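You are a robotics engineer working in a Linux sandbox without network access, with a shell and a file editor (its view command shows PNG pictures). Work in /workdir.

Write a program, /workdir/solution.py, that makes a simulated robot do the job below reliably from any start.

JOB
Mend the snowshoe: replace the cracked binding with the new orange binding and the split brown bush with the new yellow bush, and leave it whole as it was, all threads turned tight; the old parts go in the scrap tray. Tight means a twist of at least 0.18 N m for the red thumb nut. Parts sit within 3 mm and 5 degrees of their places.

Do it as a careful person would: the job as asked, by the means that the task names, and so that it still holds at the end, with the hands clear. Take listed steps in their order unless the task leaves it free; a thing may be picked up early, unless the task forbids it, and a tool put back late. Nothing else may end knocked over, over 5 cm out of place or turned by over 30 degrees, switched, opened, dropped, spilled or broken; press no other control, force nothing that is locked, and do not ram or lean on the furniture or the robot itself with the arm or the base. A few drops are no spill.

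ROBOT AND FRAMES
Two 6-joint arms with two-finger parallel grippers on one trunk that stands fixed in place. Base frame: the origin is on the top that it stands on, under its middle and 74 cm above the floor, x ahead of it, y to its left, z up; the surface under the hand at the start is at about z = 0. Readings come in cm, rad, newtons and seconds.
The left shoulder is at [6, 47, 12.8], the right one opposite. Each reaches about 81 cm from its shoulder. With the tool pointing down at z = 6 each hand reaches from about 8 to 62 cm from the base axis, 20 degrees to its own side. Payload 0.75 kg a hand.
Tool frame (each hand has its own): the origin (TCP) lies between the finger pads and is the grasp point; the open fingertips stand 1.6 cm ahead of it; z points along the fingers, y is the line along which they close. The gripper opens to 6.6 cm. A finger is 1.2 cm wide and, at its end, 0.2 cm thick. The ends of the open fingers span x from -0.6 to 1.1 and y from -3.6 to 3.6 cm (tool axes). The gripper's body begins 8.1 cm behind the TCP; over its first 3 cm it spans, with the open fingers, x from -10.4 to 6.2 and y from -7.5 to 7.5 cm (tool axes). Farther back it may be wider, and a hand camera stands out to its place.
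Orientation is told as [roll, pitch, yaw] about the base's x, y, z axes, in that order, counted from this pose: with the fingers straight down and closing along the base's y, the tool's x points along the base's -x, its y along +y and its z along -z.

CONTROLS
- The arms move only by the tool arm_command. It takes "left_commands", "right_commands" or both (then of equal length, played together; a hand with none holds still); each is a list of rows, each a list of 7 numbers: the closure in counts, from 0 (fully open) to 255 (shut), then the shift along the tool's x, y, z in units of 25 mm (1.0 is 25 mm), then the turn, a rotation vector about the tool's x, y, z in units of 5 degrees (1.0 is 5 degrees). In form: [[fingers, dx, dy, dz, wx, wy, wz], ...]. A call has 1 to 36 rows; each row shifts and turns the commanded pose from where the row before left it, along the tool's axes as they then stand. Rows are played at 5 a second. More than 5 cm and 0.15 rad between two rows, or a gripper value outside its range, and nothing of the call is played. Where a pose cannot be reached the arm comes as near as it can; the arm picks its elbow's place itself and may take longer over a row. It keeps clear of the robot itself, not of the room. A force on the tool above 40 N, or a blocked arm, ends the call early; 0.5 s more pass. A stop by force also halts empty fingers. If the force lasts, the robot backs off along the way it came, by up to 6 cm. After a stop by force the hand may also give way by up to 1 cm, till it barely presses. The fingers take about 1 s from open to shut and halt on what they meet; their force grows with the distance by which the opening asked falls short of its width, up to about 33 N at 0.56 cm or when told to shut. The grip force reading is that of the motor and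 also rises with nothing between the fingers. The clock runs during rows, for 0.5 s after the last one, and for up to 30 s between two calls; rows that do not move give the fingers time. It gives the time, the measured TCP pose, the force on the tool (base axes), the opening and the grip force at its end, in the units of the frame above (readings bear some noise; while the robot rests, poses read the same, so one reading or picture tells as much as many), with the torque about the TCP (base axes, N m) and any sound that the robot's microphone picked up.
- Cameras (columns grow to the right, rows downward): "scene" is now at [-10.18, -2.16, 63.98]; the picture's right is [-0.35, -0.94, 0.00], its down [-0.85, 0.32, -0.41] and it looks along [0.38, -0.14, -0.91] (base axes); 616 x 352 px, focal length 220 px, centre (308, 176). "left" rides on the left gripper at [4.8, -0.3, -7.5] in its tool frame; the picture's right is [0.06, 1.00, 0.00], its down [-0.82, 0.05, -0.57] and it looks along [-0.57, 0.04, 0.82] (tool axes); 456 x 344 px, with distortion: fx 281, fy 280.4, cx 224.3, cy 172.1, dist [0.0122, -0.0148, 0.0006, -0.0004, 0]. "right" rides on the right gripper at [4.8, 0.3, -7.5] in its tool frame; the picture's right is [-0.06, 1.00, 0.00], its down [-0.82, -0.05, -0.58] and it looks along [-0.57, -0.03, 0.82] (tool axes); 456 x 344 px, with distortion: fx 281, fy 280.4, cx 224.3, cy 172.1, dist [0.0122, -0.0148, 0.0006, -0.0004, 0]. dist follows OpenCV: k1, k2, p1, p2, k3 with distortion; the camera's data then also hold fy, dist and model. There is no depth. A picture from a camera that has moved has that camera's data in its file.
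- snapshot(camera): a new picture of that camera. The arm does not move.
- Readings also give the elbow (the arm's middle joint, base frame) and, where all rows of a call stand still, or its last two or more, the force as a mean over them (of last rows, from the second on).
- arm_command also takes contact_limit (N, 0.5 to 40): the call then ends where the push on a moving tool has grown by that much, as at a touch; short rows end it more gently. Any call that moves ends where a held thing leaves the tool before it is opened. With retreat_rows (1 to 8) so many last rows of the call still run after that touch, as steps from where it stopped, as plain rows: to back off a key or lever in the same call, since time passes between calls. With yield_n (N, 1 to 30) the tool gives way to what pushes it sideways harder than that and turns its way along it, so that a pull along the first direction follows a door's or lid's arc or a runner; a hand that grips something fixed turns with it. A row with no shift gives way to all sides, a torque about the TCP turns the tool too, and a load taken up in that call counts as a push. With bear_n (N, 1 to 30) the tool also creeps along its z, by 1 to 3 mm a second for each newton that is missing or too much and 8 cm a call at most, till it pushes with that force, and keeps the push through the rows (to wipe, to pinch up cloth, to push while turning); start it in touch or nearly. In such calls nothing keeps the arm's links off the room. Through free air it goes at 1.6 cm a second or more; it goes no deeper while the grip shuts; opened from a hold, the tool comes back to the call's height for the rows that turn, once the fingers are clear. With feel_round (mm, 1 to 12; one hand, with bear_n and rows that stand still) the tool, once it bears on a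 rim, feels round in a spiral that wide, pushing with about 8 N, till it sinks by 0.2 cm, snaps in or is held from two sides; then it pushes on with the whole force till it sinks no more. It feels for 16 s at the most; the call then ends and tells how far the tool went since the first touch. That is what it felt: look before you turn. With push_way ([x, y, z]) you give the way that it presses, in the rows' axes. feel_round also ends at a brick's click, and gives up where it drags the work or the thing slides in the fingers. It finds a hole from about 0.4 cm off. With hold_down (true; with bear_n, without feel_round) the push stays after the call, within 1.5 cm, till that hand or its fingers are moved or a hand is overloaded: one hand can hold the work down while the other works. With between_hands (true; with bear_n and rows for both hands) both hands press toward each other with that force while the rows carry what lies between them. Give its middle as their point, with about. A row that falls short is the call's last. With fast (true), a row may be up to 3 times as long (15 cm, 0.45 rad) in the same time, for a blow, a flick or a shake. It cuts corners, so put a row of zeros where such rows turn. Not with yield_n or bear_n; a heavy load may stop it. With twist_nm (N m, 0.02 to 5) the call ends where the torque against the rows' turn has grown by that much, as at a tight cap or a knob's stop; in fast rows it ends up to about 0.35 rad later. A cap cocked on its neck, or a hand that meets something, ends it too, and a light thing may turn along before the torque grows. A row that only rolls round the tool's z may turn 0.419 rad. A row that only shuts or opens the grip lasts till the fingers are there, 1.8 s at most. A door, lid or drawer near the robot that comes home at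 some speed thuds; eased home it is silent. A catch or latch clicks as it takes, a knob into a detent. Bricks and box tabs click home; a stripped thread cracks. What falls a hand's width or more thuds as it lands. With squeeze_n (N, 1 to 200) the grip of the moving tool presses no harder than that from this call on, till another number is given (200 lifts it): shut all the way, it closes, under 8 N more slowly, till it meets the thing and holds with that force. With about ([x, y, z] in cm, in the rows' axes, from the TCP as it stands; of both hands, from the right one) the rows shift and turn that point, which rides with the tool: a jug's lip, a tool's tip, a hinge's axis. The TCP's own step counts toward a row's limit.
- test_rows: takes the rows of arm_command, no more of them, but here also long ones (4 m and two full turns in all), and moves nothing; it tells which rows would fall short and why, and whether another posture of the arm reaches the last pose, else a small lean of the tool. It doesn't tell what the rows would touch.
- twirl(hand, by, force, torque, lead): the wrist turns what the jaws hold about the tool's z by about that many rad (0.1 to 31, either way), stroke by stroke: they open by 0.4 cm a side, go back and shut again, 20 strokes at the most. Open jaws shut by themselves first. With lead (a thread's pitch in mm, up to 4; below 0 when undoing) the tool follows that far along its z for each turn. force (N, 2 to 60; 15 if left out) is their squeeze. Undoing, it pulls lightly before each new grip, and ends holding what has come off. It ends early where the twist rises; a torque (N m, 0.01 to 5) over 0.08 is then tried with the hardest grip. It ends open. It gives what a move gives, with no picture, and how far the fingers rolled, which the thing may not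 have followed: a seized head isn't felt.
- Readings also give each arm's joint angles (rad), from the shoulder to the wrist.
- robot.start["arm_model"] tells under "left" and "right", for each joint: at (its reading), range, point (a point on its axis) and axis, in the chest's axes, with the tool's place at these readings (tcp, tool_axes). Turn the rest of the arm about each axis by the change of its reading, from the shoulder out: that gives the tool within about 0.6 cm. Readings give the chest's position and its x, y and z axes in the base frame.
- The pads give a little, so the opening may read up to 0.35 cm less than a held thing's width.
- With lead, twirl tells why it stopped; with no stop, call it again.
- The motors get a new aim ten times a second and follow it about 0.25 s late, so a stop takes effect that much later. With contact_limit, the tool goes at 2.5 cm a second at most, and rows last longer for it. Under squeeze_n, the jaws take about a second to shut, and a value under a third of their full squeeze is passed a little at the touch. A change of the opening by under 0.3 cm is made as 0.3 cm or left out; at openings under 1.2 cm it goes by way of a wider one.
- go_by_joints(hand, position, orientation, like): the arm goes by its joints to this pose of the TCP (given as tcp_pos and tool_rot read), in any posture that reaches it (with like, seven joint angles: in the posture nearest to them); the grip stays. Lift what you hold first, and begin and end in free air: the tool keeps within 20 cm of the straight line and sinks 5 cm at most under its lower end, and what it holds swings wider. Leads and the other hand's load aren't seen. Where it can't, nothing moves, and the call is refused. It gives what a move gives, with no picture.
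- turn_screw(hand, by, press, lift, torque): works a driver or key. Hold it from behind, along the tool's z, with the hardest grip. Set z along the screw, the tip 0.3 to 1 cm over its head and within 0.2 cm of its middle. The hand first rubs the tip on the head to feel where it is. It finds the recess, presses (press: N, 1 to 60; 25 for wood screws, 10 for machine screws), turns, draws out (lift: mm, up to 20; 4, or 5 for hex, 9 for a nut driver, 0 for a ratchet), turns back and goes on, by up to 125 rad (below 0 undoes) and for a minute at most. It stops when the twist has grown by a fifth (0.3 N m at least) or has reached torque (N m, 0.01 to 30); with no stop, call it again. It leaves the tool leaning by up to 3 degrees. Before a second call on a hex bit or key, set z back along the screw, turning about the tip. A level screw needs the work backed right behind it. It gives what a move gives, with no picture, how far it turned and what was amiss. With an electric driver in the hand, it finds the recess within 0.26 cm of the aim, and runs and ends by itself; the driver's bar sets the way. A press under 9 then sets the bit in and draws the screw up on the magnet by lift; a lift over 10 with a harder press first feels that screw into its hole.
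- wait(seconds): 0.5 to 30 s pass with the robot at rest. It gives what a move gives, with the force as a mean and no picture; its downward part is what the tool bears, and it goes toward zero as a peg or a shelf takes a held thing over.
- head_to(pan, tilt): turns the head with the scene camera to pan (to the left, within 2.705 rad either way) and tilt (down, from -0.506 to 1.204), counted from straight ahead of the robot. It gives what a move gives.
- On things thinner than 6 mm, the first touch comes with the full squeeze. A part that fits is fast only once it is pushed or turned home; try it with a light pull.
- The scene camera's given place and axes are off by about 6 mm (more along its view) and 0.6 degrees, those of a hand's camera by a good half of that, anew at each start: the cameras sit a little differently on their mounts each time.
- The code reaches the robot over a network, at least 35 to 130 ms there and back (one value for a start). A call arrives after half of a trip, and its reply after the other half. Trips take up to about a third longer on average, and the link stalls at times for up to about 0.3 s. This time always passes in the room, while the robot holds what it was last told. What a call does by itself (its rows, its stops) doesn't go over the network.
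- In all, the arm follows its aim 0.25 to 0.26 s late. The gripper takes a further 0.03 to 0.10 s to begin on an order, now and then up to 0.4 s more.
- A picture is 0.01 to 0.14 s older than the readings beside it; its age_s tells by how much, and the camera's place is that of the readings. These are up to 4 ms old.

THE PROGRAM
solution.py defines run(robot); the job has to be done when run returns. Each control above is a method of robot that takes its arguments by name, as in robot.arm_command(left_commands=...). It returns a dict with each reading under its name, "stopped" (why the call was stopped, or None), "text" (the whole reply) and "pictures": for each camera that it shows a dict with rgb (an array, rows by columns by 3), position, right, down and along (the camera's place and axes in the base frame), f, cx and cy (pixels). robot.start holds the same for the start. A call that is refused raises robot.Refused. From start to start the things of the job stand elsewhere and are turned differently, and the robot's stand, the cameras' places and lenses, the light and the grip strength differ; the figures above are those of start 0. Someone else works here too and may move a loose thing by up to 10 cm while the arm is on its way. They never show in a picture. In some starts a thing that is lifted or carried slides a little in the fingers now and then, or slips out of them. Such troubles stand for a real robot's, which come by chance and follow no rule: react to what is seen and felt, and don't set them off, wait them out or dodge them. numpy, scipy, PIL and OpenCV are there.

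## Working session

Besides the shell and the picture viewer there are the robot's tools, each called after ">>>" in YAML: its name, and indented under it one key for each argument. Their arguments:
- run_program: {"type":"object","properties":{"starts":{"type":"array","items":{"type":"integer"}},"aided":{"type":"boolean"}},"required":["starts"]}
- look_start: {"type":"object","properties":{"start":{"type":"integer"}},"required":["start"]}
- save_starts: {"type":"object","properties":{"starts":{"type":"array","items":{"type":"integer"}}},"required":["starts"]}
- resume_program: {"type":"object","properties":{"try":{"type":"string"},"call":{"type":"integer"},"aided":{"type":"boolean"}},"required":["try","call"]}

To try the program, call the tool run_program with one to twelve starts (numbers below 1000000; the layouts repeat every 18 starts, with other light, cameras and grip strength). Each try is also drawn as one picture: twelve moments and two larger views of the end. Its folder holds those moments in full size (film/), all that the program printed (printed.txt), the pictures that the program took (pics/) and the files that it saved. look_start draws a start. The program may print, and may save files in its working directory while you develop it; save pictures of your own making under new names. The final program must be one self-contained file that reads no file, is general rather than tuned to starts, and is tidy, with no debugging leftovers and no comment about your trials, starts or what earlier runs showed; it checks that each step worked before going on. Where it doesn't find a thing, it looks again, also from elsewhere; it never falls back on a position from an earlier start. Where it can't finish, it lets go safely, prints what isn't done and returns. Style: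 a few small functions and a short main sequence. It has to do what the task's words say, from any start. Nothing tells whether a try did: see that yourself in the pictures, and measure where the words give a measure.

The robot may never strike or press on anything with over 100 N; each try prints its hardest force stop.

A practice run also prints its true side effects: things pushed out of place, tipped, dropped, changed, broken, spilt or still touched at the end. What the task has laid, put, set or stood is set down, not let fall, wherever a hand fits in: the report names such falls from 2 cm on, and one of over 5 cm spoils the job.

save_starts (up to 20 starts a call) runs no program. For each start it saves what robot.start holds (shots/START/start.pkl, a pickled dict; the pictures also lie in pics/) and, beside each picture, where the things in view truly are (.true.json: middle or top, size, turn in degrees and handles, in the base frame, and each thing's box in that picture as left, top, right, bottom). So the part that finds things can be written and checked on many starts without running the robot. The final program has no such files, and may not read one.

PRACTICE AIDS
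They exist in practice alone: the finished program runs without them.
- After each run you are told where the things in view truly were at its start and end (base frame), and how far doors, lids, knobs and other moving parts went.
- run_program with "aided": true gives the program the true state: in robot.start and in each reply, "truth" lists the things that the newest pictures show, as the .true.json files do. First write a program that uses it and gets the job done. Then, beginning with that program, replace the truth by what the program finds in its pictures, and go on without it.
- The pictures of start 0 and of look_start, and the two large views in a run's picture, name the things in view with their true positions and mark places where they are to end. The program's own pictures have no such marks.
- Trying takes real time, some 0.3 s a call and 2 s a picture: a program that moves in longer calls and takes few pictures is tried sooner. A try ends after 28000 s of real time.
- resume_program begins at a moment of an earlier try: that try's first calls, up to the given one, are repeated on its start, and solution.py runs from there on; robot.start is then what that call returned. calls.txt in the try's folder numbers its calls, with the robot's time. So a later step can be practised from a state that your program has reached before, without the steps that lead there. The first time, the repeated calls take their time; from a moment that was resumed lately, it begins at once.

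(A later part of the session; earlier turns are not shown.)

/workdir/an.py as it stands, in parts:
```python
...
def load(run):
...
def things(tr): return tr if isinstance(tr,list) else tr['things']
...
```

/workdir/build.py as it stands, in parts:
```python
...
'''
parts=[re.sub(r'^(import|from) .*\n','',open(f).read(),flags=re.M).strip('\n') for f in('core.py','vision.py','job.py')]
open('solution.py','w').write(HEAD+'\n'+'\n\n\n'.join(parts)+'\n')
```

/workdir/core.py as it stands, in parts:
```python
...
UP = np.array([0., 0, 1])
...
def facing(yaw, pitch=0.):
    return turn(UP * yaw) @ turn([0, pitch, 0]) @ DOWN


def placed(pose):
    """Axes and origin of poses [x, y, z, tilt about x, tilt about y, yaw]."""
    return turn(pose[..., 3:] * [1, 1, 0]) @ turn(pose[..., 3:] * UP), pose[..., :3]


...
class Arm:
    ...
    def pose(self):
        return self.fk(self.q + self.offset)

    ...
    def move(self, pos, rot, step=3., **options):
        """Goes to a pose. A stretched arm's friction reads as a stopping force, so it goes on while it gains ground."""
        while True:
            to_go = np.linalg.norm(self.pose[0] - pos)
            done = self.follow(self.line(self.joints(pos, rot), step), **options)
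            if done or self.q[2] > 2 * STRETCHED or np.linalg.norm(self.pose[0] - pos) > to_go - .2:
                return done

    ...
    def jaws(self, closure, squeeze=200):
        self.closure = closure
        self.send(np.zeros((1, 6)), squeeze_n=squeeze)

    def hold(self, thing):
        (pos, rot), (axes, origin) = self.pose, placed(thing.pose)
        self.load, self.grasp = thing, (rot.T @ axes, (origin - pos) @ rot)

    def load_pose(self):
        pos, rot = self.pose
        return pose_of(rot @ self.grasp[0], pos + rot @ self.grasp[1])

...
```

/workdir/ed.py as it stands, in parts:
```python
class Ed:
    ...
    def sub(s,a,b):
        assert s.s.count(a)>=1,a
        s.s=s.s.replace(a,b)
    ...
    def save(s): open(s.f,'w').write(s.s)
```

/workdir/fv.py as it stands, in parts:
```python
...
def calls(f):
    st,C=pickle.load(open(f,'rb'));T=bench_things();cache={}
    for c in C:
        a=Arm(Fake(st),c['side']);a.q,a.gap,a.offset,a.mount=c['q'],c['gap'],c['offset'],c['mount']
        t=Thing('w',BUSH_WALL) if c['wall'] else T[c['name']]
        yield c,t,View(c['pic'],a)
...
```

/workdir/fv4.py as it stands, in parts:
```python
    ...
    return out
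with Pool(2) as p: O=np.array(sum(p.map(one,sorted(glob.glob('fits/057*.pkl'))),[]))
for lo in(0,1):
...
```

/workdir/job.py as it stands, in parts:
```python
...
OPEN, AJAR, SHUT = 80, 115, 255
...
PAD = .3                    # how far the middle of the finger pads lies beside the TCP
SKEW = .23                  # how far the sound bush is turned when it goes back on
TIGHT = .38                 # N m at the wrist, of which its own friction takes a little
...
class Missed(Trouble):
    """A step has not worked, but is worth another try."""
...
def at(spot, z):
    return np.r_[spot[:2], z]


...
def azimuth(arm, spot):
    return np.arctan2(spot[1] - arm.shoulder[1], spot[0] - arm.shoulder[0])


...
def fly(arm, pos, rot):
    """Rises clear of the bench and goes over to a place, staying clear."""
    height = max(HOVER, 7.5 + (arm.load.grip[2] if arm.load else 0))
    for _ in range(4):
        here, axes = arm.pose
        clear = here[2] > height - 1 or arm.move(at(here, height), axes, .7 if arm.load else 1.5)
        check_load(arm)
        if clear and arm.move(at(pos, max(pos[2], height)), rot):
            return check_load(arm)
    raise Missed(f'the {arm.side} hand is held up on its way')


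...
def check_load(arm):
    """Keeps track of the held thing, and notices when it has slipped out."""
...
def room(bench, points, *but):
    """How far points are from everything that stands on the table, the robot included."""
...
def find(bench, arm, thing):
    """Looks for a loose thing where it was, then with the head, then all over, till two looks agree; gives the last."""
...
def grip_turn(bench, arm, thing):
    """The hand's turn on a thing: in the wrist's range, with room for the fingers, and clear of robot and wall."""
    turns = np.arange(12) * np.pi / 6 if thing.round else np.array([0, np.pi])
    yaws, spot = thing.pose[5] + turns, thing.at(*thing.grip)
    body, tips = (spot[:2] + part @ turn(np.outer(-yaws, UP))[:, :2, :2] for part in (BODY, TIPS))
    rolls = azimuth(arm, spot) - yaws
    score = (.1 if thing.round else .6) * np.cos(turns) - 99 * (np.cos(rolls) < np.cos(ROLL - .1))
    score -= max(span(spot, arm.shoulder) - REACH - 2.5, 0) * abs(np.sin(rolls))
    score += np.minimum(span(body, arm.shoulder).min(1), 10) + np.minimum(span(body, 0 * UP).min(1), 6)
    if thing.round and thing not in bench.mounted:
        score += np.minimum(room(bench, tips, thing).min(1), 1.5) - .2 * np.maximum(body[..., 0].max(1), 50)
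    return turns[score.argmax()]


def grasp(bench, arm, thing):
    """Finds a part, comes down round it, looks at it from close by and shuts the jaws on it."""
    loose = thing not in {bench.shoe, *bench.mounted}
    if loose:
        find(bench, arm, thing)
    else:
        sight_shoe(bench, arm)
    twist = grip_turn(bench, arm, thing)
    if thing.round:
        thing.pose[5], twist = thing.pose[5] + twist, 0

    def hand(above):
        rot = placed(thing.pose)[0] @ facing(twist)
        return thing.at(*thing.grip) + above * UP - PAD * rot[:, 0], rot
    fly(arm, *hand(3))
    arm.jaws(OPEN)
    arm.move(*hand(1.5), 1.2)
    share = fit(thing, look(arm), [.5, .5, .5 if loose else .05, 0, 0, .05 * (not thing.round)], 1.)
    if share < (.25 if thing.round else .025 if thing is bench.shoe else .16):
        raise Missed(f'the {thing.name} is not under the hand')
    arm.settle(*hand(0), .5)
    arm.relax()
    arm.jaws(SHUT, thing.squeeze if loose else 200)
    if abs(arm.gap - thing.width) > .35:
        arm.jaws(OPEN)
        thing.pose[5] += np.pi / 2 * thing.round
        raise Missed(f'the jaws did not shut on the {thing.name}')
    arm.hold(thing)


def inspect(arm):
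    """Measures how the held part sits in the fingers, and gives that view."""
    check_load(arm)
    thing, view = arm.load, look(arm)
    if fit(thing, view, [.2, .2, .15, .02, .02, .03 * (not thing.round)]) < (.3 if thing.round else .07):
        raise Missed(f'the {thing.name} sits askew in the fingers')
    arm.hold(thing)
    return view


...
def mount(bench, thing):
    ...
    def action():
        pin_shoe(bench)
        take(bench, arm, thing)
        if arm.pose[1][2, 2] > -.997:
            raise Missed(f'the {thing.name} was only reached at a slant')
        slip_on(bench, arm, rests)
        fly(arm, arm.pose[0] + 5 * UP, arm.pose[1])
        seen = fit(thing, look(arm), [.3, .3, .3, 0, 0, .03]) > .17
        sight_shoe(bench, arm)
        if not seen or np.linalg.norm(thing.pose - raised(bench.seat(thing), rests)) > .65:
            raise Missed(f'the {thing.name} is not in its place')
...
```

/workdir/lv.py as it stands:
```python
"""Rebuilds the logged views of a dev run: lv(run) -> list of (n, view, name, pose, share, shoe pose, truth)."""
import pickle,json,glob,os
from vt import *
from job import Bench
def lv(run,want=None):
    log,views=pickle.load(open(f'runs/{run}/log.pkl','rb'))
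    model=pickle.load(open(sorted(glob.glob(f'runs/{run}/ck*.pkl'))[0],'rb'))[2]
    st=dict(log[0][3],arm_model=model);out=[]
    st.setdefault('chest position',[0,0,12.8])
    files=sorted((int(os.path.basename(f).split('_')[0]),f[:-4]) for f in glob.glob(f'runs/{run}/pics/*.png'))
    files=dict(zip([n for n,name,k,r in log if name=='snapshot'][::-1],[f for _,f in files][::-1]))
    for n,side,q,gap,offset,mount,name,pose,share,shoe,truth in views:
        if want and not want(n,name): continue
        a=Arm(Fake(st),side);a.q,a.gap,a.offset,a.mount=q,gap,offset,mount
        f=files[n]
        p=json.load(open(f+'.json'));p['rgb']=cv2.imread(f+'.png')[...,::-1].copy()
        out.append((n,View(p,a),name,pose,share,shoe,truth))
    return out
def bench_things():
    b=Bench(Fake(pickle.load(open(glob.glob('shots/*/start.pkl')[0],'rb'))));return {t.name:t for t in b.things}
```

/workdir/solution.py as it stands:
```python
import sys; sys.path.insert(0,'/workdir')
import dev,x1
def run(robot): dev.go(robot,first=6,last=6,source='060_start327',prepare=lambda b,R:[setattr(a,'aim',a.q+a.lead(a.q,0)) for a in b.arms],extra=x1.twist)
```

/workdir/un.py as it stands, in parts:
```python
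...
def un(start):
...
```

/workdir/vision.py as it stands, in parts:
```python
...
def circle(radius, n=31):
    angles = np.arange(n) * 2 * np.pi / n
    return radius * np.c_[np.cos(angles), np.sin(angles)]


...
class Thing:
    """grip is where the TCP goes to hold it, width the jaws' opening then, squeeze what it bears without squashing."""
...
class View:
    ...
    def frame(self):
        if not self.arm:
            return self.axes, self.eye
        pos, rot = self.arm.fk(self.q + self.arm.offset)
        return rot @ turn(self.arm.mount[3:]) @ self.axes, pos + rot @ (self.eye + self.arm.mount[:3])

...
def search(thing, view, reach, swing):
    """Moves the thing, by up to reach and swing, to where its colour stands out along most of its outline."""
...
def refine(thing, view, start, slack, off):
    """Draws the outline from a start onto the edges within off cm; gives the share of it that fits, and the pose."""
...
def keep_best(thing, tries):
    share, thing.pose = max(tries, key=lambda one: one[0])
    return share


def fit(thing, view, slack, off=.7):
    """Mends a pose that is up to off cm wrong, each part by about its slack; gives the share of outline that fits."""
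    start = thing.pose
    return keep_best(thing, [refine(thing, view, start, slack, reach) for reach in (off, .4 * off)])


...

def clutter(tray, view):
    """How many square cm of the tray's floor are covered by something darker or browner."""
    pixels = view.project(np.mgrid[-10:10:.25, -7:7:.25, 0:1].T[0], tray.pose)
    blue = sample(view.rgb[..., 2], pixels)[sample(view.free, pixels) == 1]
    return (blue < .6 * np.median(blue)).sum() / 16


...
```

```bash
cd /workdir && cat > ti.py <<'E'
from fv import *
from un import un
def both(t,v,start):
    out=[]
    for sl in(.02,.15):
        t.pose=start.copy();s=fit(t,v,[.2,.2,.15,sl,sl,0]);out.append(f'{s:.2f} d{np.round(10*(t.pose-start)[:3],1)} t{np.round(np.degrees(t.pose[3:5])).astype(int)}')
    return ' | '.join(out)
for f in sorted(glob.glob('fits/057*.pkl')):
    for c,t,v in calls(f):
        if c['who']=='inspect' and t.round:
            tr=[x for x in things(c['truth']) if 'centre' in x and np.linalg.norm(np.subtract(x['centre'],c['end'][:3]+[0,0,.7]))<1.3]
            print(f[14:17],c['n'],c['name'][:5],both(t,v,c['start']),'z%.2f'%c['end'][2],[(x['centre'][2],x['tilt']) for x in tr])
b,view=un(326);t=b.new_bush;a=b.right
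v=view(397,gap=2.03);p,r=a.pose;t.pose=np.r_[p-2*UP+.3*r[:,0],0,0,0];fit(t,v,[.2,.2,.15,.02,.02,0]);a.hold(t)
for n in(397,402,405,410,587):
    v=view(n,gap=2.0);print(n,both(t,v,a.load_pose()))
E
python3 ti.py
```

```text
296 437 new b 0.71 d[ 0.1 -3.1 -0.3] t[-1  0] | 0.73 d[ 0.2 -3.3 -0.3] t[-2  0] z5.70 [(6.4, 0)]
296 441 new b 0.71 d[-0.1 -0.2  0. ] t[0 0] | 0.71 d[-0.1 -0.3  0.1] t[-1  0] z4.03 [(4.8, 1)]
296 465 sound 0.64 d[ 0.3 -1.2 -0.9] t[-1  1] | 0.67 d[ 0.1 -1.4 -0.8] t[-2  2] z5.49 [(6.2, 0)]
296 469 sound 0.58 d[ 0.4 -0.1  0. ] t[0 0] | 0.58 d[ 0.4 -0.  -0.1] t[0 0] z4.12 [(4.9, 1)]
296 496 nut 0.78 d[ 0.1 -2.4  0.4] t[0 0] | 0.78 d[ 0.3 -2.4  0.3] t[ 0 -1] z5.53 [(6.4, 0)]
296 500 nut 0.73 d[ 0.9 -0.1  0.1] t[0 0] | 0.73 d[ 1.1 -0.3 -0.1] t[-1 -1] z4.23 [(5.0, 0)]
296 603 nut 0.67 d[-0.2 -1.   0.1] t[0 0] | 0.64 d[-0.2 -0.6  0.2] t[ 2 -1] z5.81 [(6.6, 1)]
296 609 nut 0.69 d[ 0.1  0.  -0.3] t[ 0 -1] | 0.67 d[ 0.3 -0.  -0.3] t[ 0 -2] z4.22 [(5.0, 0)]
297 393 new b 0.71 d[ 0.4 -1.2 -0.4] t[0 0] | 0.71 d[ 0.4 -1.2 -0.3] t[0 0] z5.59 [(6.2, 0)]
297 397 new b 0.73 d[-0.2  0.1 -0.1] t[0 0] | 0.73 d[-0.1  0.1 -0. ] t[0 0] z4.11 [(4.7, 0)]
297 421 sound 0.71 d[-0.  -1.  -0.8] t[0 0] | 0.71 d[ 0.  -1.  -0.9] t[0 0] z5.52 [(6.2, 0)]
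297 425 sound 0.64 d[-0.   0.1  0.7] t[0 0] | 0.64 d[0.1 0.  0.5] t[-1 -1] z4.03 [(4.6, 1)]
297 452 nut 0.80 d[ 0.2 -1.5  0.4] t[0 0] | 0.76 d[ 0.4 -1.6  0.4] t[-1 -1] z5.55 [(6.3, 1)]
297 456 nut 0.78 d[-0.1  0.   0.1] t[ 1 -1] | 0.73 d[-0.   0.   0.1] t[ 0 -2] z4.29 [(5.0, 0)]
297 561 nut 0.80 d[-0.2  0.2 -0.1] t[0 0] | 0.80 d[-0.1  0.1 -0.1] t[-1 -1] z5.61 [(6.3, 1)]
297 565 nut 0.76 d[ 0.  -0.3  0.6] t[ 0 -1] | 0.71 d[ 0.1 -0.4  0.6] t[ 0 -2] z4.33 [(5.0, 0)]
298 385 new b 0.80 d[ 0.7  0.9 -0.6] t[ 0 -1] | 0.78 d[ 0.8  0.8 -0.6] t[ 0 -1] z5.75 [(6.4, 0)]
298 389 new b 0.78 d[-0.4 -0.   0.7] t[0 0] | 0.78 d[-0.4 -0.   0.8] t[0 0] z4.06 [(4.6, 1)]
298 415 sound 0.67 d[ 0.7 -1.  -0.8] t[0 0] | 0.71 d[ 0.8 -0.9 -0.9] t[1 0] z5.54 [(6.2, 0)]
298 419 sound 0.58 d[-0.5  0.3  0.9] t[0 0] | 0.56 d[-0.4  0.3  0.8] t[0 0] z4.01 [(4.6, 1)]
298 447 nut 0.78 d[ 0.4 -2.1 -0.1] t[0 0] | 0.78 d[ 0.4 -2.2 -0.1] t[ 0 -1] z5.52 [(6.2, 1)]
298 451 nut 0.78 d[-0.3 -0.  -0.4] t[ 0 -1] | 0.78 d[-0.2 -0.  -0.4] t[ 0 -1] z4.32 [(5.0, 0)]
298 552 nut 0.76 d[ 0.2  1.  -0. ] t[ 0 -1] | 0.76 d[0.3 1.1 0.1] t[ 0 -2] z5.73 [(6.4, 1)]
298 557 nut 0.71 d[-1.2  0.3  0.4] t[0 0] | 0.71 d[-1.   0.6  0.4] t[ 1 -1] z4.30 [(5.0, 0)]
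299 430 new b 0.73 d[ 0.   0.3 -0.2] t[0 0] | 0.76 d[ 0.   0.3 -0.2] t[-1 -1] z5.74 [(6.3, 0)]
299 434 new b 0.73 d[-0.   0.2  0.5] t[0 0] | 0.78 d[0.  0.2 0.4] t[ 0 -1] z4.11 [(4.7, 0)]
299 458 sound 0.64 d[ 0.5 -1.2 -0.8] t[0 1] | 0.67 d[ 0.3 -0.9 -0.6] t[1 2] z5.52 [(6.1, 1)]
299 464 sound 0.56 d[-0.5  0.6  0.6] t[-1  0] | 0.62 d[-0.4  0.4  0.6] t[-2 -1] z3.91 [(4.4, 1)]
299 491 nut 0.78 d[ 0.1 -0.2  0. ] t[0 0] | 0.80 d[ 0.2 -0.2  0. ] t[-1  0] z5.57 [(6.2, 1)]
299 497 nut 0.78 d[-0.1  0.2 -0.1] t[-1 -1] | 0.78 d[ 0.   0.  -0.1] t[-1 -1] z4.33 [(5.0, 0)]
299 620 nut 0.76 d[ 0.2 -0.3  0.4] t[ 0 -1] | 0.76 d[ 0.3 -0.3  0.4] t[ 0 -1] z5.71 [(6.4, 0)]
299 624 nut 0.71 d[-0.2  0.2  0. ] t[ 0 -1] | 0.71 d[-0.1  0.1 -0. ] t[-1 -1] z4.32 [(5.0, 0)]
300 397 new b 0.73 d[-0.8 -1.7 -0.8] t[0 0] | 0.73 d[-0.8 -1.7 -0.7] t[0 0] z5.61 [(6.2, 0)]
300 403 new b 0.76 d[ 0.4 -0.1 -0.2] t[0 0] | 0.76 d[ 0.4 -0.2 -0.2] t[0 0] z4.06 [(4.7, 0)]
300 428 sound 0.71 d[ 0.4 -0.4 -0.9] t[0 0] | 0.69 d[ 0.2 -0.3 -0.8] t[1 0] z5.59 [(6.3, 1)]
300 432 sound 0.60 d[ 0.1 -0.1  0.1] t[0 0] | 0.60 d[ 0.1 -0.1  0.1] t[0 0] z4.10 [(4.8, 1)]
300 458 nut 0.80 d[0.  1.  0.1] t[0 0] | 0.80 d[0.1 0.9 0.1] t[ 0 -1] z5.58 [(6.4, 1)]
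300 462 nut 0.78 d[ 0.3 -0.2  0.2] t[0 0] | 0.73 d[ 0.4 -0.2  0.2] t[ 0 -1] z4.23 [(5.0, 0)]
300 567 nut 0.73 d[-0.  -0.2  0.4] t[ 0 -1] | 0.76 d[-0.  -0.3  0.5] t[-1 -2] z5.68 [(6.4, 1)]
300 572 nut 0.76 d[-0.2  0.1 -0.1] t[ 0 -1] | 0.78 d[-0.1  0.  -0. ] t[ 0 -1] z4.29 [(5.0, 0)]
301 417 new b 0.71 d[ 0.1  0.8 -0.7] t[0 0] | 0.76 d[ 0.2  0.8 -0.8] t[-1  0] z5.68 [(6.2, 0)]
301 421 new b 0.49 d[-0.6 -0.1  0.6] t[1 0] | 0.78 d[-1.7 -0.   1.3] t[ 0 13] z4.14 [(4.8, 14)]
301 447 sound 0.71 d[ 0.2 -1.4 -0.9] t[1 0] | 0.67 d[ 0.1 -1.1 -0.7] t[2 0] z5.63 [(6.3, 0)]
301 451 sound 0.62 d[-0.2  0.   0.4] t[-1 -1] | 0.53 d[-0.3 -0.1  0.7] t[-1 -1] z4.08 [(4.7, 1)]
301 477 nut 0.76 d[-0.1  0.5  0. ] t[0 0] | 0.78 d[-0.   0.3  0. ] t[-1  0] z5.55 [(6.3, 1)]
301 483 nut 0.78 d[ 0.2  0.1 -0.1] t[ 0 -1] | 0.78 d[ 0.2  0.  -0.1] t[ 0 -1] z4.28 [(5.0, 0)]
301 606 nut 0.76 d[-0.4  0.5  0.4] t[0 0] | 0.76 d[-0.3  0.4  0.4] t[-1 -1] z5.97 [(6.6, 1)]
301 611 nut 0.73 d[ 0.3  0.2 -0.3] t[ 0 -1] | 0.76 d[ 0.3  0.  -0.3] t[-1 -1] z4.33 [(5.0, 0)]
302 400 new b 0.73 d[ 0.1  2.7 -0.3] t[0 0] | 0.78 d[ 0.2  2.7 -0.3] t[ 0 -1] z5.73 [(6.4, 0)]
302 405 new b 0.76 d[-0.1 -0.3  0.5] t[0 0] | 0.78 d[-0.1 -0.4  0.5] t[0 0] z4.01 [(4.6, 1)]
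302 430 sound 0.69 d[ 0.5 -0.  -0.8] t[0 0] | 0.64 d[ 0.5 -0.  -0.8] t[0 0] z5.46 [(6.1, 1)]
302 434 sound 0.51 d[-0.7 -0.2  2.8] t[ 0 -1] | 0.69 d[ 4.9 -1.1 -1.1] t[ -3 -19] z4.56 [(5.0, 7)]
302 436 sound 0.51 d[-0.4  0.1  0.7] t[ 0 -1] | 0.51 d[ 0.8 -0.3 -0.3] t[-2 -4] z5.89 [(6.3, 5)]
302 441 sound 0.64 d[ 1.6  0.  -1.3] t[ 1 -1] | 0.62 d[ 1.4 -0.1 -1. ] t[ 0 -1] z4.67 [(5.3, 0)]
302 443 sound 0.69 d[-0.2  0.  -0.1] t[1 0] | 0.71 d[-0.2  0.  -0.1] t[0 0] z5.74 [(6.4, 1)]
302 449 sound 0.60 d[-0.3  0.   0.8] t[-1  0] | 0.67 d[-0.2 -0.1  0.8] t[-2  0] z3.93 [(4.5, 2)]
302 475 nut 0.78 d[0.  0.8 0.2] t[-1  0] | 0.78 d[0.  0.7 0.2] t[-1 -1] z5.68 [(6.5, 0)]
302 480 nut 0.80 d[ 0.2 -0.4  0.4] t[ 0 -1] | 0.80 d[ 0.3 -0.4  0.5] t[ 0 -2] z4.28 [(5.0, 0)]
302 586 nut 0.69 d[0.1 0.4 0.3] t[0 0] | 0.73 d[0.3 0.2 0.4] t[-1 -2] z5.61 [(6.4, 0)]
302 590 nut 0.73 d[ 0.2 -0.2  0.1] t[0 0] | 0.78 d[ 0.4 -0.2  0. ] t[ 1 -2] z4.24 [(5.0, 0)]
305 433 new b 0.71 d[ 0.2  0.  -0.4] t[0 0] | 0.73 d[ 0.2  0.1 -0.5] t[ 0 -1] z5.70 [(6.3, 0)]
305 437 new b 0.71 d[-0.2  0.1  0.5] t[0 0] | 0.73 d[-0.2  0.1  0.5] t[0 0] z4.26 [(4.8, 0)]
305 461 sound 0.51 d[ 0.4  0.7 -1. ] t[0 0] | 0.53 d[ 0.3  0.6 -1. ] t[-1  1] z5.67 [(6.4, 0)]
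305 466 sound 0.51 d[-0.3 -0.2  0.4] t[0 0] | 0.51 d[-0.3 -0.2  0.4] t[0 0] z4.09 [(4.8, 0)]
305 493 nut 0.80 d[-0.2  0.8  0.1] t[-1  0] | 0.76 d[-0.1  0.6  0.1] t[-2 -1] z5.69 [(6.5, 1)]
305 499 nut 0.73 d[ 0.5 -0.2 -0.2] t[ 0 -1] | 0.73 d[ 0.5 -0.3 -0.2] t[-1 -1] z4.23 [(5.0, 0)]
305 601 nut 0.76 d[0.3 0.6 0.4] t[0 0] | 0.76 d[0.3 0.4 0.4] t[-1 -1] z5.75 [(6.5, 0)]
305 605 nut 0.78 d[-0.1  0.1 -0.1] t[ 0 -1] | 0.73 d[-0.1  0.1 -0.1] t[ 0 -1] z4.75 [(5.5, 0)]
305 607 nut 0.80 d[-0.3 -0.5  0.3] t[-1  0] | 0.80 d[-0.2 -0.6  0.3] t[-1  0] z5.66 [(6.3, 1)]
305 611 nut 0.71 d[0.3 0.4 0. ] t[1 0] | 0.73 d[ 0.3  0.5 -0. ] t[1 0] z4.78 [(5.5, 1)]
305 613 nut 0.76 d[-0.4 -0.  -0.1] t[0 0] | 0.78 d[-0.4  0.1 -0.2] t[0 0] z5.64 [(6.3, 1)]
305 617 nut 0.76 d[ 0.  -0.1 -0.2] t[0 0] | 0.69 d[ 0.1 -0.3 -0. ] t[-1 -1] z4.33 [(5.0, 0)]
306 406 new b 0.69 d[-0.2  1.3 -0.6] t[0 0] | 0.69 d[-0.3  1.3 -0.6] t[1 0] z5.49 [(6.1, 1)]
306 410 new b 0.64 d[0.1 0.  0.3] t[ 0 -1] | 0.67 d[0.1 0.1 0.5] t[ 0 -2] z4.02 [(4.6, 0)]
306 434 sound 0.64 d[ 0.4  1.  -0.6] t[0 0] | 0.69 d[ 0.4  1.1 -0.5] t[1 0] z5.45 [(6.1, 0)]
306 440 sound 0.42 d[-0.1 -0.3  2. ] t[ 0 -1] | 0.69 d[ 3.5 -0.4  0.8] t[ -1 -19] z4.48 [(5.2, 9)]
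306 442 sound 0.42 d[-1.1  0.2  2. ] t[ 0 -1] | 0.69 d[ 3.4 -0.  -0.9] t[ -1 -18] z5.82 [(6.4, 9)]
306 446 sound 0.49 d[-0.4 -0.1  1.8] t[0 0] | 0.67 d[ 0.6 -0.2  0.3] t[-1 -2] z4.04 [(4.5, 3)]
306 472 nut 0.80 d[-0.2  1.3 -0.4] t[0 0] | 0.78 d[-0.   1.3 -0.4] t[-1 -1] z5.45 [(6.2, 1)]
306 476 nut 0.78 d[0.1 0.3 0. ] t[ 0 -1] | 0.76 d[0.3 0.2 0.1] t[-1 -2] z4.26 [(5.0, 0)]
306 579 nut 0.76 d[-0.   0.7 -0.3] t[ 1 -1] | 0.73 d[-0.   0.5 -0.1] t[ 0 -1] z5.57 [(6.3, 0)]
306 583 nut 0.73 d[-0.2  0.2  0.2] t[ 0 -1] | 0.73 d[0.  0.3 0.2] t[ 1 -2] z4.31 [(5.0, 0)]
397 0.73 d[-0.1  0.1  0.2] t[0 0] | 0.76 d[-0.   0.   0.1] t[ 0 -1]
402 0.42 d[ 3.7 -1.1 -2.8] t[0 1] | 0.67 d[ 2.6 -1.1  2.6] t[ -5 -20]
405 0.31 d[ 1.3 -0.3  1.5] t[ 0 -1] | 0.60 d[ 3.1 -1.1  2.9] t[ -6 -21]
410 0.33 d[ 3.8 -0.9 -1.6] t[0 0] | 0.64 d[ 3.1 -0.9  3.3] t[ -5 -22]
587 0.22 d[-3.1 -0.1 -1.2] t[ 1 -2] | 0.24 d[-0.9 -0.2 -2.8] t[ 3 -8]
```

```bash
cd /workdir; cat > rim.py <<'E'
from fv import *
from un import un
def rim(t,v):
    flat=t.pose.copy();p=Thing('p',t.shape,flat);r=np.ptp(t.plan)/2;tries=[]
    for way in np.c_[circle(1,12),np.zeros(12)]:
        if way@(v.frame()[1]-flat[:3])>0:
            tries.append(refine(p,v,np.r_[flat[:3]-.6*way+r*UP,np.pi/2*np.cross(UP,way)],[1,1,.2,.15,.15,0],.7))
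    s=keep_best(p,tries);ax=placed(p.pose)[0][:,2]
    return s,p.at(0,0,.6),np.degrees(np.arctan2(ax[1],ax[0])).round(),np.degrees(np.arcsin(ax[2])).round()
if __name__=='__main__':
    b,view=un(326);t=b.new_bush
    for n in(568,570,572,574,576,603,614,626,637,652,654):
        v=view(n)
        for z in(0,2.5):
            t.pose=np.array([23,-20,z,0,0,0.]);sc=search(t,v,14,0);s=fit(t,v,[1,1,1 if z else .2,0,0,0]);print(n,z,'search %.2f fit %.2f'%(sc,s),t.pose[:3],'rim %.2f'%rim(t,v)[0],*rim(t,v)[1:])
    O=[]
    for f in sorted(glob.glob('fits/05*.pkl')):
        for c,t,v in calls(f):
            if c['who']=='sight' and t.round:
                t.pose=c['end'].copy();O.append((c['name'],c['share'],rim(t,v)[0]))
    for k in set(o[0] for o in O):
        x=np.array([o[1:] for o in O if o[0]==k]);print(k,len(x),'flat',np.percentile(x[:,0],[0,5,50]),'rim',np.percentile(x[:,1],[50,95,100]),'lead',np.sort(x[:,1]-x[:,0])[-3:])
E
python3 rim.py
```

```text
568 0 search 0.95 fit 0.22 [ 22.46 -19.5   -0.09] rim 0.69 [ 22.85 -19.71   1.01] -175.0 -1.0
568 2.5 search 0.72 fit 0.13 [ 22.33 -20.41   1.91] rim 0.58 [ 22.83 -20.72   2.83] -176.0 -4.0
570 0 search 0.95 fit 0.20 [ 22.59 -19.55  -0.  ] rim 0.69 [ 22.87 -19.78   1.08] -176.0 -2.0
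570 2.5 search 0.74 fit 0.20 [ 23.29 -20.72   2.79] rim 0.42 [ 22.71 -20.02   3.75] -176.0 -6.0
572 0 search 0.71 fit 0.24 [ 22.14 -19.33  -0.01] rim 0.51 [ 22.65 -19.01   1.  ] 7.0 -7.0
572 2.5 search 0.65 fit 0.20 [ 22.6  -20.56   2.34] rim 0.36 [ 22.77 -20.98   3.39] -84.0 -4.0
574 0 search 1.00 fit 0.33 [ 22.69 -19.6   -0.08] rim 0.67 [ 22.89 -19.55   0.87] -175.0 0.0
574 2.5 search 0.93 fit 0.38 [ 22.32 -19.66   1.31] rim 0.60 [ 22.54 -19.6    2.27] -175.0 -3.0
576 0 search 1.00 fit 0.27 [ 22.86 -19.33  -0.15] rim 0.69 [ 22.92 -19.51   0.82] -173.0 0.0
576 2.5 search 0.99 fit 0.29 [ 22.92 -19.27  -0.31] rim 0.73 [ 22.93 -19.47   0.76] -175.0 1.0
603 0 search 1.00 fit 0.27 [ 20.68 -24.05  -0.08] rim 0.67 [ 20.6  -24.15   0.92] 180.0 -0.0
603 2.5 search 0.92 fit 0.27 [ 20.22 -24.43   0.56] rim 0.67 [ 20.42 -24.4    1.5 ] 179.0 -2.0
614 0 search 1.00 fit 0.31 [ 20.55 -24.02  -0.17] rim 0.64 [ 20.61 -24.17   0.91] 179.0 0.0
614 2.5 search 0.93 fit 0.27 [ 19.94 -24.82   1.4 ] rim 0.51 [ 20.51 -23.96   2.26] 176.0 -16.0
626 0 search 1.00 fit 0.24 [ 20.61 -24.13  -0.11] rim 0.62 [ 20.9  -23.59   0.84] 177.0 -13.0
626 2.5 search 0.93 fit 0.20 [ 20.57 -24.47   1.83] rim 0.33 [ 20.38 -23.78   2.69] 178.0 -17.0
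637 0 search 1.00 fit 0.27 [ 20.46 -24.02  -0.13] rim 0.62 [ 20.91 -23.56   0.8 ] 178.0 -13.0
637 2.5 search 0.91 fit 0.22 [ 19.75 -25.07   1.92] rim 0.51 [ 20.33 -25.1    2.73] 177.0 -18.0
652 0 search 1.00 fit 0.51 [ 19.98 -22.19  -0.22] rim 0.87 [ 19.93 -22.39   0.88] -133.0 0.0
652 2.5 search 1.00 fit 0.58 [ 20.21 -21.76  -1.02] rim 0.87 [ 20.05 -22.14   0.36] -132.0 3.0
654 0 search 1.00 fit 0.44 [ 19.98 -22.28  -0.14] rim 0.82 [ 19.97 -22.39   0.9 ] -133.0 0.0
654 2.5 search 1.00 fit 0.44 [ 20.   -22.25  -0.2 ] rim 0.80 [ 19.99 -22.33   0.8 ] -129.0 1.0
nut 22 flat [0.6  0.96 0.98] rim [0.67 0.69 0.69] lead [-0.31 -0.29 -0.13]
split bush 21 flat [0.93 0.93 0.96] rim [0.62 0.64 0.67] lead [-0.31 -0.31 -0.29]
new bush 34 flat [0.78 0.84 0.91] rim [0.58 0.63 0.64] lead [-0.27 -0.27 -0.2 ]
sound bush 9 flat [0.84 0.86 0.96] rim [0.58 0.64 0.64] lead [-0.33 -0.31 -0.29]
```

```bash
cd /workdir && cat ed.py && python3 - <<'E'
from ed import Ed
v=Ed('vision.py')
v.sub('''def clutter(tray, view):''','''def lean(thing, view):
    """How far a ring is out of level."""
    probe = Thing(thing.name, thing.shape, thing.pose)
    fit(probe, view, [.2, .2, .15, .15, .15, 0])
    return np.hypot(*probe.pose[3:5])


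def rim_way(thing, view):
    """The way that a ring's axis points if it stands on its rim, else None."""
    probe, middle = Thing(thing.name, thing.shape, thing.pose), thing.at(0, 0, thing.plan.max())
    lying = fit(probe, view, [1, 1, .2, 0, 0, 0])
    ways = [way for way in np.c_[circle(1, 12), np.zeros(12)] if way @ (view.frame()[1] - middle) > 0]
    starts = [np.r_[middle - .6 * way, np.pi / 2 * np.cross(UP, way)] for way in ways]
    standing = keep_best(probe, [refine(probe, view, start, [1, 1, .2, .15, .15, 0], .7) for start in starts])
    if standing > max(lying + .15, .45):
        return placed(probe.pose)[0][:, 2] * [1, 1, 0]


def clutter(tray, view):''')
v.save()
j=Ed('job.py')
j.sub('SKEW = .23 ','SKEW = .13 ')
j.sub('np.arange(12) * np.pi / 6 if','np.arange(18) * np.pi / 9 if')
j.sub('thing.pose[5] += np.pi / 2 * thing.round','thing.pose[5] += np.radians(80) * thing.round')
j.sub('''def grasp(bench, arm, thing):''','''def lay_flat(bench, arm, thing, view):
    """Tips a ring over with the fingertips, if it stands on its rim."""
    way = rim_way(thing, view) if thing.round else None
    if way is not None:
        spot, rot = thing.at(0, 0, 1.6 + 1.4 * thing.plan.max()), facing(azimuth(arm, thing.pose))
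        way = max(way, -way, key=lambda way: room(bench, (spot + 2 * way)[:2], thing))
        fly(arm, spot - 2.5 * way, rot)
        arm.jaws(SHUT)
        if arm.move(spot - 2.5 * way, rot, .7):
            arm.move(spot + .7 * way, rot, .3, free=False)
        fly(arm, *arm.pose)
        raise Missed(f'the {thing.name} stood on its rim')


def grasp(bench, arm, thing):''')
j.sub('''    if loose:
        find(bench, arm, thing)
''','''    if loose:
        lay_flat(bench, arm, thing, find(bench, arm, thing))
''')
j.sub('''    if fit(thing, view, [.2, .2, .15, .02, .02, .03 * (not thing.round)]) < (.3 if thing.round else .07):
        raise''','''    tilted = thing.round and lean(thing, view) > .11
    if tilted or fit(thing, view, [.2, .2, .15, .02, .02, .03 * (not thing.round)]) < (.3 if thing.round else .07):
        raise''')
j.sub('''            check_load(arm)
            if thing.pose[2] < pose[2] + .35:''','''            check_load(arm)
            if thing.round:
                inspect(arm)
            if thing.pose[2] < pose[2] + .35:''')
j.sub("[.3, .3, .3, 0, 0, .03]) > .17","[.3, .3, .3, 0, 0, .03]) > (.4 if thing.round else .17)")
j.save()
E
diff job.py job_v8.py | head -70
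printf "import sys; sys.path.insert(0,'/workdir')\nimport dev,x1\ndef prep(b,R):\n    for a in b.arms: a.aim=a.q+a.lead(a.q,0)\ndef run(robot): dev.go(robot,first=5,last=6,source='060_start326',prepare=prep)\n" > solution.py
```

```text
class Ed:
    def __init__(s,f): s.f=f; s.s=open(f).read()
    def sub(s,a,b):
        assert s.s.count(a)>=1,a
        s.s=s.s.replace(a,b)
    def block(s,start,end,new):
        a=s.s.index(start);b=s.s.index(end,a) if end else len(s.s);s.s=s.s[:a]+new+s.s[b:]
    def save(s): open(s.f,'w').write(s.s)
16c16
< SKEW = .13                  # how far the sound bush is turned when it goes back on
---
> SKEW = .23                  # how far the sound bush is turned when it goes back on
271c271
<     turns = np.arange(18) * np.pi / 9 if thing.round else np.array([0, np.pi])
---
>     turns = np.arange(12) * np.pi / 6 if thing.round else np.array([0, np.pi])
283,296d282
< def lay_flat(bench, arm, thing, view):
<     """Tips a ring over with the fingertips, if it stands on its rim."""
<     way = rim_way(thing, view) if thing.round else None
<     if way is not None:
<         spot, rot = thing.at(0, 0, 1.6 + 1.4 * thing.plan.max()), facing(azimuth(arm, thing.pose))
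<         way = max(way, -way, key=lambda way: room(bench, (spot + 2 * way)[:2], thing))
<         fly(arm, spot - 2.5 * way, rot)
<         arm.jaws(SHUT)
<         if arm.move(spot - 2.5 * way, rot, .7):
<             arm.move(spot + .7 * way, rot, .3, free=False)
<         fly(arm, *arm.pose)
<         raise Missed(f'the {thing.name} stood on its rim')
< 
< 
301c287
<         lay_flat(bench, arm, thing, find(bench, arm, thing))
---
>         find(bench, arm, thing)
322c308
<         thing.pose[5] += np.radians(80) * thing.round
---
>         thing.pose[5] += np.pi / 2 * thing.round
331,332c317
<     tilted = thing.round and lean(thing, view) > .11
<     if tilted or fit(thing, view, [.2, .2, .15, .02, .02, .03 * (not thing.round)]) < (.3 if thing.round else .07):
---
>     if fit(thing, view, [.2, .2, .15, .02, .02, .03 * (not thing.round)]) < (.3 if thing.round else .07):
380,381d364
<             if thing.round:
<                 inspect(arm)
458c441
<         seen = fit(thing, look(arm), [.3, .3, .3, 0, 0, .03]) > (.4 if thing.round else .17)
---
>         seen = fit(thing, look(arm), [.3, .3, .3, 0, 0, .03]) > .17
```

>>> resume_program:
  try: "060_start326"
  call: 370
  aided: true

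```text
start 326: the program ran to its end; ended at 808 s after 94 calls; force stops 0; side effects: snowshoe is still touched; picture: runs/073_start326/film.png
truly, at the start (base frame, cm): orange binding middle [26.5, -58.2, 2.7], turned -52.0 degrees; new yellow bush middle [22.4, -24.6, 0.6], turned -171.0 degrees; red thumb nut middle [42.8, -19.5, 4.4], turned -90.0 degrees; red thumb nut middle [31.2, -19.5, 4.4], turned -90.0 degrees; cracked binding middle [37.0, -16.0, 4.7], turned -90.0 degrees; split brown bush middle [31.2, -19.5, 3.1], turned -90.0 degrees; scrap tray top [31.0, 22.2, 0.4], turned -83.0 degrees; scrap tray middle [31.0, 22.2, 1.8], turned -83.0 degrees; blue snowshoe middle [37.0, -14.9, 2.5], turned -90.0 degrees
truly, at the end (base frame, cm): orange binding middle [37.3, -16.5, 4.7], turned -90.0 degrees; yellow bush middle [42.9, -19.9, 3.1], turned -100.0 degrees; new yellow bush middle [31.3, -19.9, 3.1], turned 36.0 degrees; red thumb nut middle [16.4, -26.6, 0.8], turned -180.0 degrees; red thumb nut middle [22.3, -30.8, 0.8], turned -177.0 degrees; cracked binding middle [31.1, 22.3, 3.1], turned -174.0 degrees; split brown bush middle [37.3, 16.9, 1.0], turned -173.0 degrees; scrap tray top [31.0, 22.2, 0.4], turned -83.0 degrees; blue snowshoe middle [37.2, -15.3, 2.5], turned -90.0 degrees; scrap tray middle [31.0, 22.2, 1.8], turned -83.0 degrees; snowshoe leaflet middle [63.5, -15.1, 13.3], turned -95.0 degrees
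Trying again: the new bush stood on its rim.
Trying again: the new bush stood on its rim.
done 464 808.1 5@370
```

```bash
cd /workdir; grep -v "fit snowshoe\|search snowshoe" runs/073_start326/log.txt | cut -c1-170 | sed -n 1,75p; grep "fit .* bush" runs/073_start326/log.txt | tail -14 | cut -c1-150; python3 - <<'E'
import pickle
from devtools import things
last=None
for n,c,k,r in pickle.load(open('runs/073_start326/log.pkl','rb'))[0]:
    t=[(x['centre'],x['yaw'],x['tilt']) for x in things(r.get('truth',[])) if x['name']=='new yellow bush']
    if t!=last and n<420: print(n,t)
    last=t
E
```

```text
 370  664.7  ===== 5 fit_bushes
 370  664.7  mount new bush
 370  664.7    pin_shoe
 370  664.7      sight_shoe right
 371  666.0        mv r [ 28.56 -19.92  12.68] tilt[-0.1 -1.1] q5=0.93 e=[ -1 -36  10   7   0  -2] Fz=-1.2 Tz=0.08 gap=4.49 miss [ 0.7  1.5 -3.2]
 373  667.0    grasp right new bush
 373  667.0      find right new bush
 374  669.7        mv r [ 25.77 -25.22  14.84] tilt[-0.1 -0. ] q5=0.04 e=[ -4 -24   4   2   6  -6] Fz=1.3 Tz=-0.01 gap=6.59 miss [-1.8  0.8 -1.6]
 375  669.7        search new bush r2.5 0.00 [ 25.4 -17.2   0. ]
 375  669.7        search new bush r14 0.73 [ 22.69 -20.46   0.  ]
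 375  669.7        fit new bush 0.20 [ 22.3  -20.76   2.49] [0. 0. 0.] err [-12.  -13.6  20.9] truetilt 90
 376  671.2        mv r [ 26.03 -25.33  14.95] tilt[ 0. -0.] q5=0.03 e=[ -1 -24 -10  -2   5  -4] Fz=-10.0 Tz=-0.05 gap=6.59 miss [ 0.8 -0.3 -0.5]
 377  671.2        search new bush r2.5 0.00 [ 25.35 -17.18   0.  ]
 377  671.2        search new bush r14 0.76 [ 22.73 -20.59   0.  ]
 377  671.2        fit new bush 0.16 [ 22.31 -20.67   2.59] [0. 0. 0.] err [-11.9 -12.7  21.9] truetilt 90
 378  673.7        mv r [ 30.34 -29.95  22.09] tilt[0.1 0.2] q5=-0.88 e=[ -3 -25  -8   2   4  -5] Fz=-9.0 Tz=0.03 gap=6.59 miss [0.8 1.9 0.9]
 379  673.7        search new bush r2.5 0.00 [ 31.38 -21.3    0.  ]
 379  673.7        search new bush r14 0.61 [ 23.19 -20.74   0.  ]
 379  673.7        fit new bush 0.20 [ 22.64 -20.64   2.45] [0. 0. 0.] err [ -8.6 -12.4  20.5] truetilt 90
 380  677.4        mv r [ 20.73 -21.74  21.93] tilt[ 0.1 -0.5] q5=0.95 e=[  2 -22   3   0   2   4] Fz=5.7 Tz=0.04 gap=6.59 miss [-0.4 -3.3 -0.7]
 381  677.4        search new bush r2.5 0.01 [ 31.06 -26.83   0.  ]
 381  677.4        search new bush r14 0.94 [ 22.38 -19.6    0.  ]
 381  677.4        fit new bush 0.31 [ 22.23 -19.74   1.5 ] [0. 0. 0.] err [-12.7  -3.4  11. ] truetilt 90
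 382  680.3        mv r [ 18.56 -25.61  14.97] tilt[-0.2  0. ] q5=0.04 e=[ -4 -21   7   1  -4  -7] Fz=2.9 Tz=-0.01 gap=6.59 miss [-0.9  1.5 -0.3]
 383  680.3        search new bush r2.5 1.00 [ 22.55 -20.15   0.  ]
 383  680.3        fit new bush 0.40 [ 23.26 -18.77  -1.27] [0. 0. 0.] err [ -2.4   6.3 -16.7] truetilt 90
 384  682.6      mv r [ 25.77 -18.29  10.85] tilt[-0.1 -0.1] q5=-0.03 e=[ -1   0 -10  -2  -3   1] Fz=-1.2 Tz=-0.03 gap=6.59 miss [ 0.7 -0.3 -1.5]
 385  684.1      shut r [ 25.86 -18.23  10.85] tilt[0.2 0. ] q5=-0.03 e=[ -2   0 -10   1   2   0] Fz=-0.8 Tz=-0.03 gap=0.0
 386  687.9      mv r [ 25.76 -18.05   1.92] tilt[0.2 0.3] q5=-0.02 e=[ 1  1  6  3 -3  2] Fz=6.7 Tz=0.09 gap=0.0 miss [0.5 2.1 0.7]
 387  691.5      mv r [ 22.49 -18.85   1.88] tilt[0. 0.] q5=0.05 e=[ -1 -25   5   3  -5   0] Fz=-2.6 Tz=-0.03 gap=0.0 miss [-0.9  0.6  0.3]
 388  694.0      mv r [ 22.58 -18.92  11.11] tilt[-0.4 -0.2] q5=0.05 e=[  5 -27  -7  -2   0   5] Fz=-9.0 Tz=0.05 gap=0.0 miss [ 0.8 -0.7  1.1]
 389  695.4      mv r [ 22.61 -18.88  11.08] tilt[ 0.3 -0.2] q5=0.06 e=[  2 -26   7   0  -5   1] Fz=0.5 Tz=-0.02 gap=0.0 miss [ 1.1 -0.3  0.8]
 389  695.4      raised Missed('the new bush stood on its rim')
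 389  695.4    put_aside right
 390  696.7    pin_shoe
 390  696.7      sight_shoe right
 391  699.7        mv r [ 28.36 -20.08  13.04] tilt[0.  0.4] q5=0.92 e=[ -2   4 -12   1   6   3] Fz=-4.3 Tz=0.1 gap=4.56 miss [-1.   0.1  0.4]
 393  700.8    grasp right new bush
 393  700.8      find right new bush
 394  703.9        mv r [ 19.6  -24.98  14.88] tilt[ 0.1 -0.2] q5=0.03 e=[  3 -19   2  -1   5  -3] Fz=0.1 Tz=-0.05 gap=6.55 miss [-0.1 -2.4 -1.2]
 395  703.9        search new bush r2.5 1.00 [ 22.24 -19.4    0.  ]
 395  703.9        fit new bush 0.51 [ 22.37 -19.81  -1.24] [0. 0. 0.] err [ -3.3   4.9 -16.4] truetilt 90
 396  706.1      mv r [ 23.67 -17.48  11.13] tilt[-0.2  0.1] q5=0.02 e=[ 1  0 -6  1 -7 -1] Fz=-0.9 Tz=0.06 gap=6.55 miss [-0.6  2.4  1.3]
 397  707.8      shut r [ 23.71 -17.39  11.13] tilt[-0.2  0.2] q5=0.03 e=[ 1 -1 -4  1 -4 -1] Fz=1.6 Tz=0.04 gap=0.0
 398  711.8      mv r [ 23.83 -17.62   1.88] tilt[-0.2 -0.1] q5=0.03 e=[-1 -1  8 -3 -6  2] Fz=6.3 Tz=-0.08 gap=0.0 miss [ 1.   0.9 -0.1]
 399  715.3      mv r [ 21.95 -20.43   1.89] tilt[0.1 0.2] q5=0.03 e=[  1 -22   0  -2   1   5] Fz=-3.3 Tz=0.0 gap=0.0 miss [-0.4 -0.3 -0. ]
 400  717.9      mv r [ 21.9  -20.56  11.06] tilt[0.3 0. ] q5=0.04 e=[  0 -23 -11   2   3   0] Fz=-10.2 Tz=0.1 gap=0.0 miss [-0.5 -1.4  0.6]
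 401  719.3      mv r [ 21.96 -20.36  10.99] tilt[0.2 0.1] q5=0.04 e=[-3  1 -9  3 -4 -6] Fz=-2.1 Tz=0.0 gap=0.0 miss [ 0.1  0.6 -0.1]
 401  719.3      raised Missed('the new bush stood on its rim')
 401  719.3    put_aside right
 402  720.6    pin_shoe
 402  720.6      sight_shoe right
 403  723.6        mv r [ 28.38 -19.88  12.97] tilt[-0.3  0.1] q5=0.91 e=[-3  0 -8  0  3  4] Fz=-3.9 Tz=0.03 gap=4.52 miss [-0.7  2.2 -0.3]
 405  724.9    grasp right new bush
 405  724.9      find right new bush
 406  728.0        mv r [ 18.83 -25.87  14.9 ] tilt[ 0.1 -0.2] q5=0.03 e=[  2 -20   5  -1   5  -4] Fz=-0.2 Tz=-0.07 gap=6.59 miss [ 0.6 -0.7 -1. ]
 407  728.0        search new bush r2.5 1.00 [ 20.77 -21.72   0.  ]
 407  728.0        fit new bush 0.93 [ 21.   -22.02  -0.74] [0. 0. 0.] 
 408  729.5        mv r [ 17.39 -27.95  15.05] tilt[ 0.4 -0. ] q5=0.04 e=[ -1 -17   6   5   4  -6] Fz=1.4 Tz=-0.02 gap=6.59 miss [-0.1  0.7  0.5]
 409  729.5        search new bush r2.5 1.00 [ 21.02 -21.72   0.  ]
 409  729.5        fit new bush 0.91 [ 20.97 -22.12  -0.4 ] [0. 0. 0.] 
 410  732.7      mv r [ 21.3  -22.2   11.08] tilt[-0.1  0.1] q5=1.05 e=[ -1   3 -10   2  -5   3] Fz=-2.2 Tz=0.01 gap=6.59 miss [ 0.3 -0.8  0.8]
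 412  736.4      mv r [ 21.17 -22.18   3.03] tilt[0.  0.2] q5=1.05 e=[ 2  3  2 -4 -1  3] Fz=7.3 Tz=-0.05 gap=4.49 miss [-1.  -0.6 -0.7]
 413  736.4      fit new bush 0.96 [ 20.81 -22.24  -0.04] [0. 0. 0.] 
 414  738.2      mv r [ 21.07 -22.17   2.04] tilt[0.2 0.3] q5=1.06 e=[ 1  3  3 -3 -2  3] Fz=6.4 Tz=-0.03 gap=4.49 miss [-0.4  0.7  0.8]
 416  741.5      shut r [ 21.11 -22.12   2.01] tilt[0.4 0.3] q5=1.06 e=[ -2 -12  -1   6   3  -1] Fz=0.4 Tz=-0.02 gap=2.03
 416  741.5    slip_on right
 417  745.3      mv r [ 21.12 -22.21  10.91] tilt[0.2 0.1] q5=1.04 e=[  1 -24 -10   1   3   1] Fz=-9.3 Tz=0.03 gap=2.03 miss [ 0.1 -0.9 -0.9]
 418  747.2      mv r [ 31.06 -20.07  10.91] tilt[ 0.4 -0.1] q5=0.86 e=[-2  0 -9 -1  3 -4] Fz=-2.5 Tz=-0.02 gap=2.03 miss [ 0.8 -0.7 -0.9]
 419  749.2      mv r [ 31.01 -20.09   7.83] tilt[0.2 0.2] q5=0.86 e=[ 1  2  7  2 -7 -2] Fz=6.2 Tz=0.03 gap=2.03 miss [ 0.3 -0.9  0.7]
 420  749.2      fit new bush 0.73 [ 30.81 -20.07   5.73] [ 0.1 -0.1 -0.5] err [-6.9 -1.7 -0.7] truetilt 180
 421  751.0      mv r [ 30.87 -20.16   7.13] tilt[0.2 0.2] q5=0.86 e=[ 2  3  4  2 -3  3] Fz=6.6 Tz=0.03 gap=2.03 miss [ 0.2 -0.4  0.3]
 422  752.9      mv r [ 30.82 -20.16   6.37] tilt[0.2 0.1] q5=0.86 e=[ 2  4  2  3 -1 -5] Fz=6.0 Tz=0.05 gap=2.03 miss [-0.3 -0.3  0.1]
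 424  755.4      fit new bush 0.71 [ 30.54 -20.1    4.09] [ 0.4 -0.  -0.1] err [-7.6 -2.  -0.1] truetilt 180
 425  758.1      mv r [ 30.88 -20.09   4.53] tilt[0.1 0.1] q5=0.86 e=[ 4  7  5 -5 -3  8] Fz=14.7 Tz=-0.06 gap=2.11 miss [0.8 0.3 1.9]
 395  703.9        fit new bush 0.51 [ 22.37 -19.81  -1.24] [0. 0. 0.] err [ -3.3   4.9 -16.4] truetilt 90
 407  728.0        fit new bush 0.93 [ 21.   -22.02  -0.74] [0. 0. 0.] 
 409  729.5        fit new bush 0.91 [ 20.97 -22.12  -0.4 ] [0. 0. 0.] 
 413  736.4      fit new bush 0.96 [ 20.81 -22.24  -0.04] [0. 0. 0.] 
 420  749.2      fit new bush 0.73 [ 30.81 -20.07   5.73] [ 0.1 -0.1 -0.5] err [-6.9 -1.7 -0.7] truetilt 180
 424  755.4      fit new bush 0.71 [ 30.54 -20.1    4.09] [ 0.4 -0.  -0.1] err [-7.6 -2.  -0.1] truetilt 180
 426  758.1      fit new bush 0.44 [ 30.57 -20.03   2.53] [ 0.2 -0.7 -0.3] err [-8.3 -1.3  0.3] truetilt 180
 431  763.4    fit new bush 0.69 [ 30.61 -20.05   2.59] [ 0.2 -0.7 -0.3] err [-7.9 -1.5  0.9] truetilt 180
 438  770.3        fit sound bush 0.96 [ 25.68 -35.89  -0.  ] [ 0.   0.  13.2] err [-8.2 -2.9 -0. ] truetilt 0
 442  775.8      fit sound bush 0.98 [ 25.62 -35.81   0.02] [ 0.   0.  13.2] err [-8.8 -2.1  0.2] truetilt 0
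 450  790.8      fit sound bush 0.67 [ 42.37 -20.18   5.53] [-0.1  0.6 -0.3] err [-7.3 -2.8 -0.7] truetilt 0
 454  796.8      fit sound bush 0.64 [ 42.14 -20.19   4.02] [-0.  -0.7 -0.2] err [-7.6 -2.9  0.2] truetilt 0
 456  799.2      fit sound bush 0.31 [ 42.12 -20.18   2.49] [ 0.2 -0.9 -0.3] err [-7.8 -2.8 -0.1] truetilt 0
 461  804.8    fit sound bush 0.64 [ 42.12 -20.21   2.57] [ 0.2 -0.9 -0.3] err [-7.8 -3.1  0.7] truetilt 0
371 [([23.5, -19.4, 1.0], -84.0, 90)]
387 [([22.6, -20.5, 1.1], -12.0, 102)]
388 [([22.7, -20.3, 1.0], -33.0, 90)]
399 []
416 [([21.6, -22.0, 0.6], 36.0, 180)]
417 [([21.6, -22.1, 9.5], 37.0, 180)]
418 [([31.6, -19.9, 9.5], 36.0, 180)]
419 [([31.5, -19.9, 6.4], 36.0, 180)]
```

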